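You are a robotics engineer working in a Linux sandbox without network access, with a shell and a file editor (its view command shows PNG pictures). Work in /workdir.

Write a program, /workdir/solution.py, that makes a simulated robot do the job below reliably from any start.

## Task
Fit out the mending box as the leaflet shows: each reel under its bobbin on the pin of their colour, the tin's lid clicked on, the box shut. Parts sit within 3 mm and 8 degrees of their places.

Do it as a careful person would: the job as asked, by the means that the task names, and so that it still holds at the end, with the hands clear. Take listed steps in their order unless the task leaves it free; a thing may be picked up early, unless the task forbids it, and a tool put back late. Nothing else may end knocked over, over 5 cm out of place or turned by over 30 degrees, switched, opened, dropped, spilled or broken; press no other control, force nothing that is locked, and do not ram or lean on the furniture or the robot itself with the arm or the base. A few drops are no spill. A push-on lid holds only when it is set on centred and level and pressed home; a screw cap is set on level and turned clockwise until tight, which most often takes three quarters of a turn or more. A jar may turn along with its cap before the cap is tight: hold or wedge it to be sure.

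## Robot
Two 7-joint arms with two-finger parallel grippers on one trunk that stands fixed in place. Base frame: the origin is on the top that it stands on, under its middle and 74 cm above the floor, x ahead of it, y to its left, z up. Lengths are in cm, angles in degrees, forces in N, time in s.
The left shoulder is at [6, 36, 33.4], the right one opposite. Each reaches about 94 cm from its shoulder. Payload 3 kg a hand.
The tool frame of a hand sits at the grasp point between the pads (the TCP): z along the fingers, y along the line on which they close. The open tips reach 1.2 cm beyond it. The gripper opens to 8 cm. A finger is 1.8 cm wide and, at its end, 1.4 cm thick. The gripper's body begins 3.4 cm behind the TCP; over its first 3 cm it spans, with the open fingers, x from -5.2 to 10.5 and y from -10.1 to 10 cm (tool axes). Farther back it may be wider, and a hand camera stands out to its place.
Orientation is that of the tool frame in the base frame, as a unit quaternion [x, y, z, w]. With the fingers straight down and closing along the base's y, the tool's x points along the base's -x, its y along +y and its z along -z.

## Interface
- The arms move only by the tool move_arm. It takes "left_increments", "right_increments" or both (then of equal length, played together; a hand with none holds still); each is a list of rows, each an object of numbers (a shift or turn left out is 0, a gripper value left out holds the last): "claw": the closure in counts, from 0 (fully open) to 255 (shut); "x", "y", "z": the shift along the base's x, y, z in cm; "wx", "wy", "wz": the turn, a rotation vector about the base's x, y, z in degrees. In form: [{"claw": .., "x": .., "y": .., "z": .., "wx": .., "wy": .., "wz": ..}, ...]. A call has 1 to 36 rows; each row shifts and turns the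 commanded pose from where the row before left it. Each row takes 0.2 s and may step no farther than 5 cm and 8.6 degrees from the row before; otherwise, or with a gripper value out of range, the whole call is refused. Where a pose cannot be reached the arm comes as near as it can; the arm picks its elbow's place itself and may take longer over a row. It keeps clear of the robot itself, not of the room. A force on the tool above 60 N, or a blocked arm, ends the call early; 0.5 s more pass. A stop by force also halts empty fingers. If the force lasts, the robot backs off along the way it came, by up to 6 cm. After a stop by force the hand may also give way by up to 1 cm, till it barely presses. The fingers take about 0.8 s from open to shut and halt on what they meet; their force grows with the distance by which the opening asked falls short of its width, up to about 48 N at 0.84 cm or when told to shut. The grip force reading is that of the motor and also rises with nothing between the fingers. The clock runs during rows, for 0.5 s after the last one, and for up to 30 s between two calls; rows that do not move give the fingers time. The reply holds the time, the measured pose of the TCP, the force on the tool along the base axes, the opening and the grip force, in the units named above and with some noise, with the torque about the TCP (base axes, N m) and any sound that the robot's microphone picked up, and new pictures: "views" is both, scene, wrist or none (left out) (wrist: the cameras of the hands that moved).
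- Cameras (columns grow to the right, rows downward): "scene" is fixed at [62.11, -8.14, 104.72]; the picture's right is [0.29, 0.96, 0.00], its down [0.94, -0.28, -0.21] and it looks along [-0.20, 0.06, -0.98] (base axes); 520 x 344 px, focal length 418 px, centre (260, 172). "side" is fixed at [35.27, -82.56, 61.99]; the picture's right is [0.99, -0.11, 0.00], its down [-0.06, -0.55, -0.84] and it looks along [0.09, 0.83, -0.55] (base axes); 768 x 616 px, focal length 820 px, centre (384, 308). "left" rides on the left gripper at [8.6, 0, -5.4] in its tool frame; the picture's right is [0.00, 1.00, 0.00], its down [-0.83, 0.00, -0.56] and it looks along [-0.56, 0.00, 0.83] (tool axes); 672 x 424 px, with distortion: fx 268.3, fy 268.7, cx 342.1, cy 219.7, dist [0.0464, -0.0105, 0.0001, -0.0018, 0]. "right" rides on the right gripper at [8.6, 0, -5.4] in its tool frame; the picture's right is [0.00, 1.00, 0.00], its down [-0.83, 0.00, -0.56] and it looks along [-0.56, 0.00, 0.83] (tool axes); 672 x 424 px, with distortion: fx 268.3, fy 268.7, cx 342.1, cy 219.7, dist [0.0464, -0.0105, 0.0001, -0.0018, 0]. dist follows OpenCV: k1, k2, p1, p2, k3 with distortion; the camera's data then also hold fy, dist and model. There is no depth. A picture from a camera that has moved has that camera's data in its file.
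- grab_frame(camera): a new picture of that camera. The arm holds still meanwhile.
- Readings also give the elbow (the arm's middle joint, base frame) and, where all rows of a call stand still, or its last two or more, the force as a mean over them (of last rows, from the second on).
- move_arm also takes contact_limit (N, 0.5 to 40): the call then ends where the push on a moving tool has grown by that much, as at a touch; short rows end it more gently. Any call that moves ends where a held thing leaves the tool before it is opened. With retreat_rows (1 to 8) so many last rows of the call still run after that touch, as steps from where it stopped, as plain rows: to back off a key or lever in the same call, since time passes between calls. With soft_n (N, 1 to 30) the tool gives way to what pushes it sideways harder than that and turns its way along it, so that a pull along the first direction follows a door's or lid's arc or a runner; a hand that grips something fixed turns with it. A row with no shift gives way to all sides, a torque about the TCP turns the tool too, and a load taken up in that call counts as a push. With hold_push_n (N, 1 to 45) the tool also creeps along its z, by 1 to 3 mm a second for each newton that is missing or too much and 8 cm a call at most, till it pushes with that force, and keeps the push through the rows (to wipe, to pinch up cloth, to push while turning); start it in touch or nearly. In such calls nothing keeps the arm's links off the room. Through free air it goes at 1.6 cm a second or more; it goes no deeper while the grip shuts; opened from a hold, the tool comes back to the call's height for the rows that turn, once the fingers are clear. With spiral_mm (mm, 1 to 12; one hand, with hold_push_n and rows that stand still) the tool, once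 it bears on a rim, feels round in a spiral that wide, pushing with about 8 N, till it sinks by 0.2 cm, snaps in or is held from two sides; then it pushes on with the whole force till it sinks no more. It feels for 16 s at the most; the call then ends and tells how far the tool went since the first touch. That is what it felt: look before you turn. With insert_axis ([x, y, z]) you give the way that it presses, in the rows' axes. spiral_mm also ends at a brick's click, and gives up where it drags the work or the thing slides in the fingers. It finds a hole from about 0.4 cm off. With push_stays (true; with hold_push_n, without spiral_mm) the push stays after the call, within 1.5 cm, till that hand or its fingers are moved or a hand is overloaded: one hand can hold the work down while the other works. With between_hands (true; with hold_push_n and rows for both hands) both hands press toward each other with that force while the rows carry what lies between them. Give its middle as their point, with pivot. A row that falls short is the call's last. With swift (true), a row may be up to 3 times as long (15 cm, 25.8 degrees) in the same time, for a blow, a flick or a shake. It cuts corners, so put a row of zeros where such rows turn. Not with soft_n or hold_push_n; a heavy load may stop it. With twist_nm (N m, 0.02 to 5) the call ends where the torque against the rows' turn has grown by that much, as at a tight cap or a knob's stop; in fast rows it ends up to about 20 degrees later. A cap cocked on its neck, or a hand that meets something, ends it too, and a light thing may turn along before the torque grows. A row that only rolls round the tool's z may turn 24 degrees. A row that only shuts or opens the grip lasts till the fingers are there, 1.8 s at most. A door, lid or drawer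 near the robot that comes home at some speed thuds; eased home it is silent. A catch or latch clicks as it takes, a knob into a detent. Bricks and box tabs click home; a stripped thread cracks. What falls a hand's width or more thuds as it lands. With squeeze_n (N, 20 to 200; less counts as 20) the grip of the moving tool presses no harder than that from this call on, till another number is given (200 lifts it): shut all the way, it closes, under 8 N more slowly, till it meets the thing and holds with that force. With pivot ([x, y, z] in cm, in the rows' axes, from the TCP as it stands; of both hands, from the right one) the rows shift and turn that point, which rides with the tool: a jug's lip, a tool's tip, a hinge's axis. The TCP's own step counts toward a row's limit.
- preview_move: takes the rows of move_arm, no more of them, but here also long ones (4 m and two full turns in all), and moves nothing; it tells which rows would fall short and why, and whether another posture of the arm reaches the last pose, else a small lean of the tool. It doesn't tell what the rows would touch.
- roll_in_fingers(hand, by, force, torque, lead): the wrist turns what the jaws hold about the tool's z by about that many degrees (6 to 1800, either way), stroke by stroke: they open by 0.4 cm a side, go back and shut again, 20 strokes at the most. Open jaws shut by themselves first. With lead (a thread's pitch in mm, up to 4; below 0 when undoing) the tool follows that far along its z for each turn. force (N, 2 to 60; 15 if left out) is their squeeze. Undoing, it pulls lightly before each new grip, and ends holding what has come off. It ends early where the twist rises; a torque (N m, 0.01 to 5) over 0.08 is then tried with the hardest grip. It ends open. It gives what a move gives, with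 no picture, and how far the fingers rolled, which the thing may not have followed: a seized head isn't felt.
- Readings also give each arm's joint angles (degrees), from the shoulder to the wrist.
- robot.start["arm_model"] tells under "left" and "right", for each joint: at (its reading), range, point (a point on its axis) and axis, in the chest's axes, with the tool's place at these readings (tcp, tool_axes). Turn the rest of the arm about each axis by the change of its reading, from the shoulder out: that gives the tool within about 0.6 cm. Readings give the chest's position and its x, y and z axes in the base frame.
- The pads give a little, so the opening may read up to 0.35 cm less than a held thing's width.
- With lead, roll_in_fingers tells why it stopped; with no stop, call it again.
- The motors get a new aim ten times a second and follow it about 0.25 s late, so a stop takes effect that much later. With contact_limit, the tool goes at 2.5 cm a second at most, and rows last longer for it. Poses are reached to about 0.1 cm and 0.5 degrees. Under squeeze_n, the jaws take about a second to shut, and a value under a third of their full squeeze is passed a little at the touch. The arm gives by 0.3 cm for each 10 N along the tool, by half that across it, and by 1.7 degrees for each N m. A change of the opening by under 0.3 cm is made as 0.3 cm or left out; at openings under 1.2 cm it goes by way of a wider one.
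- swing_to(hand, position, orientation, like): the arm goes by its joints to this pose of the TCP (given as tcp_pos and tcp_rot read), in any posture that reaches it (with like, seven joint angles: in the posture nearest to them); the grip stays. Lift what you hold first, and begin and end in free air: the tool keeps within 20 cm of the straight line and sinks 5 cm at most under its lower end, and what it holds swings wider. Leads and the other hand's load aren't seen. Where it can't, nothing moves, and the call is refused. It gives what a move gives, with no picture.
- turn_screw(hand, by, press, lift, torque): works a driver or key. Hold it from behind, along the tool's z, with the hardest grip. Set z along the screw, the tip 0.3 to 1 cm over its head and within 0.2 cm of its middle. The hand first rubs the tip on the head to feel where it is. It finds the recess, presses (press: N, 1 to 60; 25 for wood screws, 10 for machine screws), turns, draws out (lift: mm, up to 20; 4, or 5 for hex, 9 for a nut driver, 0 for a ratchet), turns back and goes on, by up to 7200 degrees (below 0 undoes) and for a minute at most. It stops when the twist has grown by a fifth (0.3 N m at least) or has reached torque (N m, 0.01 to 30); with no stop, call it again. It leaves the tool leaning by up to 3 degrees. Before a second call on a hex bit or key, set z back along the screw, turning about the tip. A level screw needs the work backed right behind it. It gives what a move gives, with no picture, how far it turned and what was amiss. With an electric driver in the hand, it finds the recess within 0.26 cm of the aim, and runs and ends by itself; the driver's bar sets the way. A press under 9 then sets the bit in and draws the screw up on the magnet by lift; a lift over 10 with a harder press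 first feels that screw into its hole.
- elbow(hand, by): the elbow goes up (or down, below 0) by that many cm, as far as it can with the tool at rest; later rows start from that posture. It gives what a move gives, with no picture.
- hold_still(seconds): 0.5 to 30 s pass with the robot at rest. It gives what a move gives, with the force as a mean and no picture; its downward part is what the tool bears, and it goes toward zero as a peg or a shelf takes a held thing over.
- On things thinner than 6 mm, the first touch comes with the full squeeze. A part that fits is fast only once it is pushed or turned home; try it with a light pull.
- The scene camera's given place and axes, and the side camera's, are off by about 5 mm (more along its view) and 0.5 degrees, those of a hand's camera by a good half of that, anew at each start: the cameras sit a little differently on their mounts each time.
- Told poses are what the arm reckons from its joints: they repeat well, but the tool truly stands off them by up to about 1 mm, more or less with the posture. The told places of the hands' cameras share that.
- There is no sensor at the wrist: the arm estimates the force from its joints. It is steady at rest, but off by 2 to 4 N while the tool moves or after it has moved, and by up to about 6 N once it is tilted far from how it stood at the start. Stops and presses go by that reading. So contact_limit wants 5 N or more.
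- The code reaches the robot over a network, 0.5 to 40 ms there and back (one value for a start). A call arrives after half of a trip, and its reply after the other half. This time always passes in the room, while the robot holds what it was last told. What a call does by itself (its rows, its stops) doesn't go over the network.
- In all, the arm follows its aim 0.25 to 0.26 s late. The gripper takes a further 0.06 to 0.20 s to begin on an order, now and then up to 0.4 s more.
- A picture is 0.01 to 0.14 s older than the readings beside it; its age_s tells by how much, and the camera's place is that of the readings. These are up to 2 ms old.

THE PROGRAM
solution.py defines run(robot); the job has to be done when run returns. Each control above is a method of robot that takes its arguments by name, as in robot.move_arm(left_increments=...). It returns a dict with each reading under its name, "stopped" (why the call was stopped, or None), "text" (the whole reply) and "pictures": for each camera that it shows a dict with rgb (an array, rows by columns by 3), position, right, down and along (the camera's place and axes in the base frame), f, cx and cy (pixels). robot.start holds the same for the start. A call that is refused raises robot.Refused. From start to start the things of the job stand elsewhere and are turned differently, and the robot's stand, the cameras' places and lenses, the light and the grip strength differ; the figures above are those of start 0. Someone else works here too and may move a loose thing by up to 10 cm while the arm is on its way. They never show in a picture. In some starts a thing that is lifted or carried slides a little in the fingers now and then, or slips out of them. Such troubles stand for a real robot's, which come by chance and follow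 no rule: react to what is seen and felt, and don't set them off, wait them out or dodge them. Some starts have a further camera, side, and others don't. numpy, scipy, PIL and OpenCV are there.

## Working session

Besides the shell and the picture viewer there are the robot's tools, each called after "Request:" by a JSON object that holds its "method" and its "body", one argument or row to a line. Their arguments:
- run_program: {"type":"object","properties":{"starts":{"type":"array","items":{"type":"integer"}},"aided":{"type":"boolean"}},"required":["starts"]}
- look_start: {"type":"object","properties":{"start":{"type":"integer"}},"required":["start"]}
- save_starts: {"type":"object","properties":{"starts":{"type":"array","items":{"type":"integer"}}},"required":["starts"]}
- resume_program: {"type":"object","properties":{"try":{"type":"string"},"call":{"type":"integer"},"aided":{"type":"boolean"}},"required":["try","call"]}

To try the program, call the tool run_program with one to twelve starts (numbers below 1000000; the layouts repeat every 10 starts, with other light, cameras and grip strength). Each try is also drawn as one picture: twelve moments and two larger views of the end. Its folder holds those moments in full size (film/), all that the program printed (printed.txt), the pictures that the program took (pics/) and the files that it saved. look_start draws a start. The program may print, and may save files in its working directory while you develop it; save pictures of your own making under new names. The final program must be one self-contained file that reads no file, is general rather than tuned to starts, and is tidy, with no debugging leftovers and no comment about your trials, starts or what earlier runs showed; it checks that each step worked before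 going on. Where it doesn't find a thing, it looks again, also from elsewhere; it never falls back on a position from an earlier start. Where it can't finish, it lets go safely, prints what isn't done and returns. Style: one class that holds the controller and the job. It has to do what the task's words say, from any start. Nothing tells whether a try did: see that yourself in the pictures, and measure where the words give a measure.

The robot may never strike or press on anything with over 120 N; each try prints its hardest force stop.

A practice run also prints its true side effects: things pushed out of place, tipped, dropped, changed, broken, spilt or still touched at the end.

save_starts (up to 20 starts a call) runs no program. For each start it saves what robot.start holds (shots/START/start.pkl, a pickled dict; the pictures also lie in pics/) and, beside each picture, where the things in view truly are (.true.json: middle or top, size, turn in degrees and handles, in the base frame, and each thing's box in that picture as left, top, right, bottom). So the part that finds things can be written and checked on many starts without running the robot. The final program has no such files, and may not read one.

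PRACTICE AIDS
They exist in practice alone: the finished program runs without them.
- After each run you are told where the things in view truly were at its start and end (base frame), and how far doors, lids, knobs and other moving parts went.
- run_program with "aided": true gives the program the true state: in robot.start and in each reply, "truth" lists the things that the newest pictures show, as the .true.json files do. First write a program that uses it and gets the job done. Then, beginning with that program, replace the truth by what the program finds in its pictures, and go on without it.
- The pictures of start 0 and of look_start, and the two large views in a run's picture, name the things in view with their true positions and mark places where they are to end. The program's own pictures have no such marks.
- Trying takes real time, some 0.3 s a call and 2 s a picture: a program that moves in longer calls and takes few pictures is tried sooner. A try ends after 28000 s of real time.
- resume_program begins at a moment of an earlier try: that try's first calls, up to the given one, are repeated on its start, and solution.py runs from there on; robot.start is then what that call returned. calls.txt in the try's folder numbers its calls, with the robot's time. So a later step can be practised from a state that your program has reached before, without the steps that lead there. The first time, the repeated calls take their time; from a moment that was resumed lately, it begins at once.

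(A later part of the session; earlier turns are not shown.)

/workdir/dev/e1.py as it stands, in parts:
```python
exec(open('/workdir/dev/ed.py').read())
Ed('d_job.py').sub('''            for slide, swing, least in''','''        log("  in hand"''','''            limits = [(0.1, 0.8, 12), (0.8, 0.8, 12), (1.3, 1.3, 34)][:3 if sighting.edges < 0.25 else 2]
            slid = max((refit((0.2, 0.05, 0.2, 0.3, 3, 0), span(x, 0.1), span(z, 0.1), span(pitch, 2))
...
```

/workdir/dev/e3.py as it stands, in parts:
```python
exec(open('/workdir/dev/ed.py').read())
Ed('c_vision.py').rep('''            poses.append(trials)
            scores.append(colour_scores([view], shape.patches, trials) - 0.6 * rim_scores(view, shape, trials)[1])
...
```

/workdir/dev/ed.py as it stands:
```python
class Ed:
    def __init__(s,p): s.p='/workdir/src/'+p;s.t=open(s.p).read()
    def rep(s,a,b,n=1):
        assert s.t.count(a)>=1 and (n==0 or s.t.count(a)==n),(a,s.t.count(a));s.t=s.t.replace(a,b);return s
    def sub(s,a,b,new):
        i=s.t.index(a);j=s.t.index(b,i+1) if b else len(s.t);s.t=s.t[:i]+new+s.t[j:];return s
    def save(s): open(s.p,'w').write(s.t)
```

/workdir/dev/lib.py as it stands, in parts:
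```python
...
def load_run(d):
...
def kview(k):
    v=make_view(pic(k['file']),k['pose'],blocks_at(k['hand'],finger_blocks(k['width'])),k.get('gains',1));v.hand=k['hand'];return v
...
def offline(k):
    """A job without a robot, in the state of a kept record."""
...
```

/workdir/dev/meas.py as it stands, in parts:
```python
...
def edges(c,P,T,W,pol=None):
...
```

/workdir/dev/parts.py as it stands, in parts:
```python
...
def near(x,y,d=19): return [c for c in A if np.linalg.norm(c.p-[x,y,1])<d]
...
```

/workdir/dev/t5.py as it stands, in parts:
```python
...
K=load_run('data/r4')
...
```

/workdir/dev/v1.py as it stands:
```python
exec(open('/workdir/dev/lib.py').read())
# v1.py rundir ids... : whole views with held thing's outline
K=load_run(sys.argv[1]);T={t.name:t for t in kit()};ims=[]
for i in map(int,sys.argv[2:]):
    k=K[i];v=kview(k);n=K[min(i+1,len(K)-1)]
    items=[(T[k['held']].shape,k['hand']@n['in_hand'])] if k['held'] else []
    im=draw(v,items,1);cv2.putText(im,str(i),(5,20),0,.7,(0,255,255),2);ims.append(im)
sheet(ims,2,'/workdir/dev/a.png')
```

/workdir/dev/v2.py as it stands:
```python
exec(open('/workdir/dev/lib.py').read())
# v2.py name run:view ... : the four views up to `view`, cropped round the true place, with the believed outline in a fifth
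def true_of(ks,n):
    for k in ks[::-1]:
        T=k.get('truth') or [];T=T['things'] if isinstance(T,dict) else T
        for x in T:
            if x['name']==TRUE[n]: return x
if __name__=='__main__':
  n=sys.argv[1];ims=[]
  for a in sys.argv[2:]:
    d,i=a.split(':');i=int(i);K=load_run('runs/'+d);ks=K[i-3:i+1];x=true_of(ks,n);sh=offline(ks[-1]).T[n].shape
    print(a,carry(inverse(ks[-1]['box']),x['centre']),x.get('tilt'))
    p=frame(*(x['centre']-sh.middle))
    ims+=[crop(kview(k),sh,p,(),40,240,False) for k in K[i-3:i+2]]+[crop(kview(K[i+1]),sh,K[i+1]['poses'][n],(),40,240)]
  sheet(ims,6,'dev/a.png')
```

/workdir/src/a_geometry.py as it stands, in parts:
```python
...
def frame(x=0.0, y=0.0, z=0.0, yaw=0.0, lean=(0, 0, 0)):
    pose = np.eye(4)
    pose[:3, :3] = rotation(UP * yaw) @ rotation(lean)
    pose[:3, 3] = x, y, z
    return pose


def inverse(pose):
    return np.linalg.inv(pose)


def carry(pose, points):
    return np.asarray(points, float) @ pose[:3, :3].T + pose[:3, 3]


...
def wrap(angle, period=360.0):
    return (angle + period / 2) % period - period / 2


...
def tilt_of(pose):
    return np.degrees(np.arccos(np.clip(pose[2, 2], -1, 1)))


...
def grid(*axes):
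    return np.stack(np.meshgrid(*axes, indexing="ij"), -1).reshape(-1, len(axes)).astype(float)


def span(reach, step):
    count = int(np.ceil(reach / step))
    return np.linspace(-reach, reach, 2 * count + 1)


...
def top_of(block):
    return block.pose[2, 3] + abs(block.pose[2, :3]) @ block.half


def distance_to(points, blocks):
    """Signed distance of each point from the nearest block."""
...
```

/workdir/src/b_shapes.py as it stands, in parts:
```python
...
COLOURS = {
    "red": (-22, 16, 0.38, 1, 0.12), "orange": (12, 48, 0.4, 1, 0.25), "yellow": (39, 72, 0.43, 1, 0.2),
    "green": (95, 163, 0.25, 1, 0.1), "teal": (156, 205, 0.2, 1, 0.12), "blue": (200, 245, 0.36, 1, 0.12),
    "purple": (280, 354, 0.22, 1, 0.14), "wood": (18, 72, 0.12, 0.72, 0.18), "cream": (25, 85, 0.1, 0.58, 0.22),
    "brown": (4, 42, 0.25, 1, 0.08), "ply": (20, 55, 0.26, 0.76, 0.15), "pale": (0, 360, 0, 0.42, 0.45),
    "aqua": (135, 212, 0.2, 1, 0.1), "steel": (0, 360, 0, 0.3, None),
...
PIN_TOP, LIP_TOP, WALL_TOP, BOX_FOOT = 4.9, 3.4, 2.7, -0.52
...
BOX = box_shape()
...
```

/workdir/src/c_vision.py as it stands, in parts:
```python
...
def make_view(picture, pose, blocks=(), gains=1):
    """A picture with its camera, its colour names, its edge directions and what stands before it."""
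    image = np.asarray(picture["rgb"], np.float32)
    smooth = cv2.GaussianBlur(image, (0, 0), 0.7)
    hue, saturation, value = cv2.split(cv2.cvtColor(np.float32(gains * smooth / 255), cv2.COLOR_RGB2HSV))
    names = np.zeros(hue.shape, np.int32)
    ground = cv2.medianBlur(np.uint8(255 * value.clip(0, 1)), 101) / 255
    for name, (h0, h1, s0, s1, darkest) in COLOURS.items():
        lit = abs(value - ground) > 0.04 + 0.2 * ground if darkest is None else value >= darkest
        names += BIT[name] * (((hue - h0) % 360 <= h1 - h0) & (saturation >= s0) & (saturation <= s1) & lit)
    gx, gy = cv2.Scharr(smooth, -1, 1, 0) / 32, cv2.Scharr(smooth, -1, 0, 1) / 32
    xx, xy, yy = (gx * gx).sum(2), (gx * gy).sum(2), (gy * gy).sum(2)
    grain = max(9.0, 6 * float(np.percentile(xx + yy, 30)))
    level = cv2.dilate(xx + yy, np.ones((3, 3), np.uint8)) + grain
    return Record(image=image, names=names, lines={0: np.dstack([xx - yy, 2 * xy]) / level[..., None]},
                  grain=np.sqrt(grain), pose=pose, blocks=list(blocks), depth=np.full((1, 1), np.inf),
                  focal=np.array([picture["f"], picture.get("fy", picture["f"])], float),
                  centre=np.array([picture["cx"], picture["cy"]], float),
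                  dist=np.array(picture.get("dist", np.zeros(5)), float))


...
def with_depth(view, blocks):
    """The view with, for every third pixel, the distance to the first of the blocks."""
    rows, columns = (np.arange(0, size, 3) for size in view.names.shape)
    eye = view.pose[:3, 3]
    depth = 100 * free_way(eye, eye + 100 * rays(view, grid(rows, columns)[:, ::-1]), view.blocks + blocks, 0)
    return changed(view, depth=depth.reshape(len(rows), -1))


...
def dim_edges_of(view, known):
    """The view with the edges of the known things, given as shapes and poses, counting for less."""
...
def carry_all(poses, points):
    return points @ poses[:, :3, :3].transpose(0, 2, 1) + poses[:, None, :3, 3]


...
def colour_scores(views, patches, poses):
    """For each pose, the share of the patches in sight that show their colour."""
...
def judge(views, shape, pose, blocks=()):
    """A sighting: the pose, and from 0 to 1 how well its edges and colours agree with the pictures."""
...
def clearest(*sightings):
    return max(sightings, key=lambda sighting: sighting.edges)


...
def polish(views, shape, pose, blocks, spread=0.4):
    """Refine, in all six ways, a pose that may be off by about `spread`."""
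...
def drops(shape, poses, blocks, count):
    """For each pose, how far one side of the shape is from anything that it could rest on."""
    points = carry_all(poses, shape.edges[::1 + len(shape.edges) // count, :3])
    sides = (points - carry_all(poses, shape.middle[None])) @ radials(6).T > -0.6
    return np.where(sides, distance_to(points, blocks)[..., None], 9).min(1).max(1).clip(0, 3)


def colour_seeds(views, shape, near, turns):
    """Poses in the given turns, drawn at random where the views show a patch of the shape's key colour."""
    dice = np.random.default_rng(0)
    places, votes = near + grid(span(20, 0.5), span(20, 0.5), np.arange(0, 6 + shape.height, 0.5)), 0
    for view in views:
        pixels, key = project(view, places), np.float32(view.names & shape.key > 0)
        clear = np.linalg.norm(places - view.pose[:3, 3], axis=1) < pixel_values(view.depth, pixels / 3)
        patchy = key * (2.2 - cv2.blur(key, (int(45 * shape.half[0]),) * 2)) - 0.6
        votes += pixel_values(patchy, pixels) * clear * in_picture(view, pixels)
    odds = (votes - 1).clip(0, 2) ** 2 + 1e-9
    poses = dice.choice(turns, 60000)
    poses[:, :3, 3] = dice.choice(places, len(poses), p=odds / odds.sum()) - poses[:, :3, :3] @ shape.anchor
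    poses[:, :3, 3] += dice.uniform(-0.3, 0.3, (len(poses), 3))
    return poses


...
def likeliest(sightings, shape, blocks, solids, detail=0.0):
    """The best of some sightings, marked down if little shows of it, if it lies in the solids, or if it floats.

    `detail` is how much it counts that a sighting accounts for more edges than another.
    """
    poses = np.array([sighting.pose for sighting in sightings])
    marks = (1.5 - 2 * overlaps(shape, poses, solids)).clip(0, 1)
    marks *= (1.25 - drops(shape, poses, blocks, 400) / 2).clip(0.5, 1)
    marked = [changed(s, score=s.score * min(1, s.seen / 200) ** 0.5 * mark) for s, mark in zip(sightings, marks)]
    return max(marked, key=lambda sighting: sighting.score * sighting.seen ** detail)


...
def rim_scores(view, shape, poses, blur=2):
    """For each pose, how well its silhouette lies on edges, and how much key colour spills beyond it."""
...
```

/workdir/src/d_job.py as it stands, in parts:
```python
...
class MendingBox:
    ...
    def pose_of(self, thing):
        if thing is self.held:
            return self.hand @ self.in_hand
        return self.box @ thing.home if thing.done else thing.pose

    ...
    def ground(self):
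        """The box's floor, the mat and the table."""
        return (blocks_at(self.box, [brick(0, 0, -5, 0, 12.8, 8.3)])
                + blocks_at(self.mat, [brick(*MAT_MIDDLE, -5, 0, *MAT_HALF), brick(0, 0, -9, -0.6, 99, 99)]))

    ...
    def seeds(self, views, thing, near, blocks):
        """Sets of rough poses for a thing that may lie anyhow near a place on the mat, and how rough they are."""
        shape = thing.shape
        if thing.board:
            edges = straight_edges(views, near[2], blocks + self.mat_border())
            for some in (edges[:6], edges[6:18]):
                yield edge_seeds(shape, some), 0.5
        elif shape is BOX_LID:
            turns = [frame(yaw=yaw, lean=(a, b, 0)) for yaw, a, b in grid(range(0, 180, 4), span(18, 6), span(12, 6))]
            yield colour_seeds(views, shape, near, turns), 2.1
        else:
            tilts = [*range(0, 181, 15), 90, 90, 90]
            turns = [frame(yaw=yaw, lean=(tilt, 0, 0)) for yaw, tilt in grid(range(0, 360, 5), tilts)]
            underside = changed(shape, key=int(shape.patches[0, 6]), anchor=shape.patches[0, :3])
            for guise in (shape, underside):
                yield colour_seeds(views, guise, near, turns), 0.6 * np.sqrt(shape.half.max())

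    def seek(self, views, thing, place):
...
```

```bash
cd /workdir && cat > dev/t25.py <<'EOF'
exec(open('/workdir/dev/v2.py').read().split("if __name__")[0])
import multiprocessing as mp
cv2.setNumThreads(1)
C=[('021_start710',98,'thimble'),('021_start710',102,'thimble'),('021_start710',106,'thimble'),('021_start714',96,'thimble'),('021_start714',100,'thimble'),('021_start716',93,'thimble'),('021_start717',93,'thimble'),('021_start717',97,'thimble'),('021_start712',111,'wax cake'),('021_start712',115,'wax cake')]
def one(c):
    d,i,n=c;K=load_run('runs/'+d);ks=K[i-3:i+1];j=offline(ks[-1]);t=j.T[n];t.lost=True;sh=t.shape;x=true_of(ks,n)
    blocks=j.blocks(but=t)+j.ground()+j.room;solids=[b for b in blocks if not b.round or b.half.min()>.65]
    known=[(BOX,j.box)]+[(o.shape,j.pose_of(o)) for o in j.things if not o.lost]
    V=[with_depth(dim_edges_of(kview(k),known),blocks) for k in ks]
    P=[frame(*x['centre'],y,(x['tilt'],0,0))@frame(*-sh.middle) for y in range(0,360,10)]
    S=sorted([judge(V,sh,p,blocks) for p in P],key=lambda s:-s.edges)[:5]
    b=clearest(*[polish(V,sh,s.pose,blocks,.15) for s in S]);L=likeliest([b],sh,blocks,solids)
    r=np.array([rim_scores(v,sh,b.pose[None],2) for v in V])[:,:,0]
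    return f"{d[4:]}:{i} e{b.edges:.2f} c{b.colours:.2f} n{b.seen} score {L.score:.2f} err {np.linalg.norm(carry(b.pose,sh.middle)-x['centre']):.2f} tilt {tilt_of(b.pose):.0f} rim {r[:,0]} spill {r[:,1]} col {colour_scores(V,sh.patches,b.pose[None])} e {np.array([judge([v],sh,b.pose,blocks).edges for v in V])}"
print('\n'.join(mp.Pool(2).map(one,C,1)))
EOF
python3 dev/t25.py
```

```text
start710:98 e0.29 c0.90 n259 score 0.26 err 0.08 tilt 90 rim [0.3  0.21 0.25 0.  ] spill [0.25 0.12 0.19 0.  ] col [0.9] e [0.23 0.22 0.37 0.  ]
start710:102 e0.28 c0.95 n245 score 0.27 err 0.10 tilt 90 rim [0.   0.25 0.21 0.3 ] spill [0.   0.31 0.06 0.25] col [0.95] e [0.   0.42 0.25 0.16]
start710:106 e0.33 c0.95 n170 score 0.29 err 0.50 tilt 68 rim [0.   0.3  0.23 0.02] spill [0.   0.25 0.25 0.19] col [0.96] e [0.   0.34 0.32 0.08]
start714:96 e0.23 c0.14 n314 score 0.03 err 0.33 tilt 80 rim [0.11 0.11 0.09 0.15] spill [0.   0.25 0.   0.  ] col [0.15] e [0.17 0.08 0.21 0.34]
start714:100 e0.24 c0.14 n291 score 0.03 err 0.11 tilt 90 rim [0.32 0.35 0.18 0.16] spill [0.   0.   0.06 0.06] col [0.14] e [0.24 0.29 0.26 0.13]
start716:93 e0.44 c0.77 n399 score 0.34 err 0.24 tilt 179 rim [0.25 0.31 0.29 0.13] spill [0.   0.   0.   0.06] col [0.79] e [0.36 0.46 0.48 0.43]
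start717:93 e0.37 c0.66 n328 score 0.25 err 0.06 tilt 89 rim [0.27 0.31 0.28 0.28] spill [0.   0.   0.06 0.06] col [0.65] e [0.34 0.47 0.28 0.36]
start717:97 e0.40 c0.44 n325 score 0.18 err 0.08 tilt 89 rim [0.27 0.3  0.22 0.17] spill [0. 0. 0. 0.] col [0.47] e [0.37 0.44 0.42 0.35]
start712:111 e0.38 c0.82 n220 score 0.31 err 0.12 tilt 92 rim [0.16 0.1  0.22 0.23] spill [0.56 0.38 0.75 0.75] col [0.71] e [0.24 0.44 0.49 0.33]
start712:115 e0.28 c0.87 n223 score 0.24 err 0.23 tilt 90 rim [0.1  0.19 0.15 0.08] spill [0.69 0.88 0.62 0.62] col [0.79] e [0.22 0.43 0.32 0.14]
```

```bash
cd /workdir && mkdir -p old/src7 && cp src/* old/src7/ && cat > /tmp/e.py <<'EOF'
exec(open('/workdir/dev/ed.py').read())
e=Ed('c_vision.py')
e.rep('''    hue, saturation, value = cv2.split(cv2.cvtColor(np.float32(gains * smooth / 255), cv2.COLOR_RGB2HSV))
    names = np.zeros(hue.shape, np.int32)
    ground = cv2.medianBlur(np.uint8(255 * value.clip(0, 1)), 101) / 255
    for name, (h0, h1, s0, s1, darkest) in COLOURS.items():
        lit = abs(value - ground) > 0.04 + 0.2 * ground if darkest is None else value >= darkest
''','''    hue, saturation, value = cv2.split(cv2.cvtColor(np.float32(gains * smooth / 255), cv2.COLOR_RGB2HSV))
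    names = np.zeros(hue.shape, np.int32)
    ground, tint = (cv2.medianBlur(np.uint8(255 * plane.clip(0, 1)), 101) / 255 for plane in (value, saturation))
    distinct = (abs(value - ground) > 0.04 + 0.2 * ground) | (saturation < tint - 0.15)
    for name, (h0, h1, s0, s1, darkest) in COLOURS.items():
        lit = distinct if darkest is None else value >= darkest
''')
e.rep('''def colour_seeds(views, shape, near, turns):
    """Poses in the given turns, drawn at random where the views show a patch of the shape's key colour."""
    dice = np.random.default_rng(0)
    places, votes = near + grid(span(20, 0.5), span(20, 0.5), np.arange(0, 6 + shape.height, 0.5)), 0
''','''def unpropped(shape, pose, blocks):
    """Whether a round shape stands aslant with nothing to lean on."""
    points = carry(pose, shape.edges[:, :3])
    props = [block for block in blocks if top_of(block) > points[:, 2].min() + 0.2]
    return not shape.symmetry and abs(wrap(tilt_of(pose), 90)) > 12 and distance_to(points, props).min() > 0.25


def colour_seeds(views, shape, near, turns, top):
    """Poses in the given turns, drawn at random where the views show the shape's key colour below the height `top`."""
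    dice = np.random.default_rng(0)
    places, votes = near + grid(span(20, 0.5), span(20, 0.5), np.arange(0, top, 0.5)), 0
''')
e.rep('''    marks *= (1.25 - drops(shape, poses, blocks, 400) / 2).clip(0.5, 1)
''','''    marks *= (1.25 - drops(shape, poses, blocks, 400) / (2 if shape.symmetry else 1)).clip(0.5, 1)
    marks *= [0.7 if unpropped(shape, pose, blocks) else 1 for pose in poses]
''')
e.save()
e=Ed('d_job.py')
e.rep('''            yield colour_seeds(views, shape, near, turns), 2.1
''','''            yield colour_seeds(views, shape, near, turns, 6 + shape.height), 2.1
''')
e.rep('''            tilts = [*range(0, 181, 15), 90, 90, 90]
''','''            yield self.resting_seeds(views, shape, near), 0.4
            tilts = [*range(0, 181, 15), 90, 90, 90]
''')
e.rep('''                yield colour_seeds(views, guise, near, turns), 0.6 * np.sqrt(shape.half.max())
''','''                yield colour_seeds(views, guise, near, turns, 6 + shape.height), 0.6 * np.sqrt(shape.half.max())

    def resting_seeds(self, views, shape, near):
        """Rough poses of a round shape that lies on its side or on an end, on the mat or on the box's floor."""
        turns = [frame(yaw=yaw, lean=(tilt, 0, 0)) for yaw, tilt in grid(range(0, 360, 5), [0, 180] + [90] * 14)]
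        poses = colour_seeds(views, shape, near, turns, 1 + 2 * shape.half.max())
        middles = carry_all(poses, shape.middle[None])[:, 0]
        in_box = (abs(carry(inverse(self.box), middles)) < BOX.half)[:, :2].all(1)
        heights = np.where(abs(poses[:, 2, 2]) > 0.5, shape.half[2], shape.half[0])
        poses[:, 2, 3] += near[2] - BOX_FOOT * in_box + heights - middles[:, 2]
        return poses
''')
e.save()
EOF
python3 /tmp/e.py; timeout 575 python3 dev/t8.py runs/021_start710:98,102,106,115 runs/021_start714:96,100,104 runs/021_start716:93,97,101 runs/021_start717:93,97,101,110 runs/021_start712:111,115,119 | cut -c1-170
```

```text
021_start710 v98 31s was 0.10 thimble 0.21 e0.24 c0.90 n305 [  8.73 -12.7    1.96] yaw 55 tilt 148.38 err (14.04, 90)
021_start710 v102 31s was 0.23 thimble 0.26 e0.27 c0.95 n244 [  8.55 -13.83   0.99] yaw 166 tilt 89.98 err (14.04, 90)
021_start710 v106 30s was 0.31 thimble 0.30 e0.34 c0.97 n165 [  8.37 -14.27   0.58] yaw 166 tilt 63.46 err (0.61, 90)
021_start710 v115 31s was 0.22 thimble 0.30 e0.33 c0.91 n382 [  8.52 -13.86   0.99] yaw 166 tilt 90.15 err (0.1, 90)
021_start714 v96 31s was 0.16 thimble 0.19 e0.24 c0.81 n303 [ 9.6  -4.73  1.44] yaw -128 tilt 87.34 err (8.73, 90)
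021_start714 v100 30s was 0.16 thimble 0.22 e0.24 c0.90 n293 [ 9.62 -4.76  1.49] yaw -128 tilt 91.00 err (8.73, 90)
021_start714 v104 30s was 0.14 thimble 0.20 e0.22 c0.92 n245 [ 9.83 -3.4   2.51] yaw 121 tilt 126.50 err (8.73, 90)
021_start716 v93 31s was 0.26 thimble 0.42 e0.43 c0.97 n399 [1.62 1.53 2.87] yaw -161 tilt 180.00 err (0.24, 180)
021_start716 v97 31s was 0.27 thimble 0.40 e0.42 c0.97 n367 [1.63 1.51 2.82] yaw -161 tilt 180.00 err (0.2, 180)
021_start716 v101 29s was 0.16 thimble 0.22 e0.28 c0.90 n241 [ 34.61 -13.69   3.35] yaw 0 tilt 142.60 err (3.8, 180)
021_start717 v93 30s was 0.20 thimble 0.29 e0.38 c0.77 n329 [ 6.89 -2.58  1.47] yaw 31 tilt 88.68 err (0.06, 90)
021_start717 v97 30s was 0.06 thimble 0.32 e0.40 c0.81 n328 [ 6.88 -2.57  1.5 ] yaw 34 tilt 88.44 err (0.08, 90)
021_start717 v101 30s was 0.27 thimble 0.21 e0.22 c0.95 n208 [ 6.97 -2.7   1.34] yaw 36 tilt 85.58 err (4.59, 90)
021_start717 v110 30s was 0.19 thimble 0.31 e0.39 c0.79 n342 [ 6.89 -2.56  1.48] yaw 30 tilt 88.36 err (0.07, 90)
021_start712 v111 29s was 0.26 wax cake 0.27 e0.29 c0.95 n241 [9.31 2.23 0.95] yaw -15 tilt 29.36 err (0.19, 90)
021_start712 v115 28s was 0.29 wax cake 0.28 e0.32 c0.98 n151 [  7.63 -21.76   0.18] yaw 7 tilt 36.34 err (7.33, 90)
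021_start712 v119 27s was 0.38 wax cake 0.39 e0.45 c1.00 n149 [ 30.05 -20.58   0.25] yaw 171 tilt 29.89 err (7.33, 90)
```

```bash
cd /workdir && awk "/== box/{f=1} f" runs/021_start711/log.txt | cut -c1-140 | grep -E "seek|TROUBLE|track" | head -10; i=$(grep "seek box" runs/021_start711/log.txt | head -1 | sed -E 's/\[v([0-9]+)\].*/\1/'); python3 dev/v1.py runs/021_start711 $((i-3)) $((i-2)) $((i-1)) $i; cp dev/a.png dev/b.png
```

```text
[v175] TROUBLE DROPPED
[v179]   track box 2773 e0.20 c0.00 [0.03 0.   0.02] yaw 0.0 axis [0. 0.]
[v183]   seek box's lid 0.18 e0.65 c1.00 [-0.34 -7.28  2.9 ] yaw -4.2 axis [ -5.  -13.4] tilt 14.34
[v187]   seek box's lid 0.13 e0.15 c0.85 [-0.1  -2.34  4.24] yaw 0.5 axis [ -4.8 -16.4] tilt 17.13
[v191]   seek box's lid 0.16 e0.19 c0.88 [ 1.25 -2.49  4.13] yaw -15.6 axis [ -3.8 -23.2] tilt 23.58
[v195]   seek box's lid 0.26 e0.75 c1.00 [-0.38 -7.33  2.93] yaw -4.1 axis [ -4.8 -13.5] tilt 14.37
[v199]   seek box's lid 0.22 e0.76 c1.00 [-0.34 -7.29  2.9 ] yaw -4.1 axis [ -5.  -13.4] tilt 14.28
[v203]   seek box's lid 0.16 e0.25 c0.92 [-0.49 -1.55  5.48] yaw 0.9 axis [ -8.1 -17.3] tilt 19.19
[v207]   seek box's lid 0.13 e0.17 c0.77 [ 6.26 -9.84  1.96] yaw 94.8 axis [ -3.3 -10.7] tilt 11.22
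[v207] TROUBLE it was not found
```

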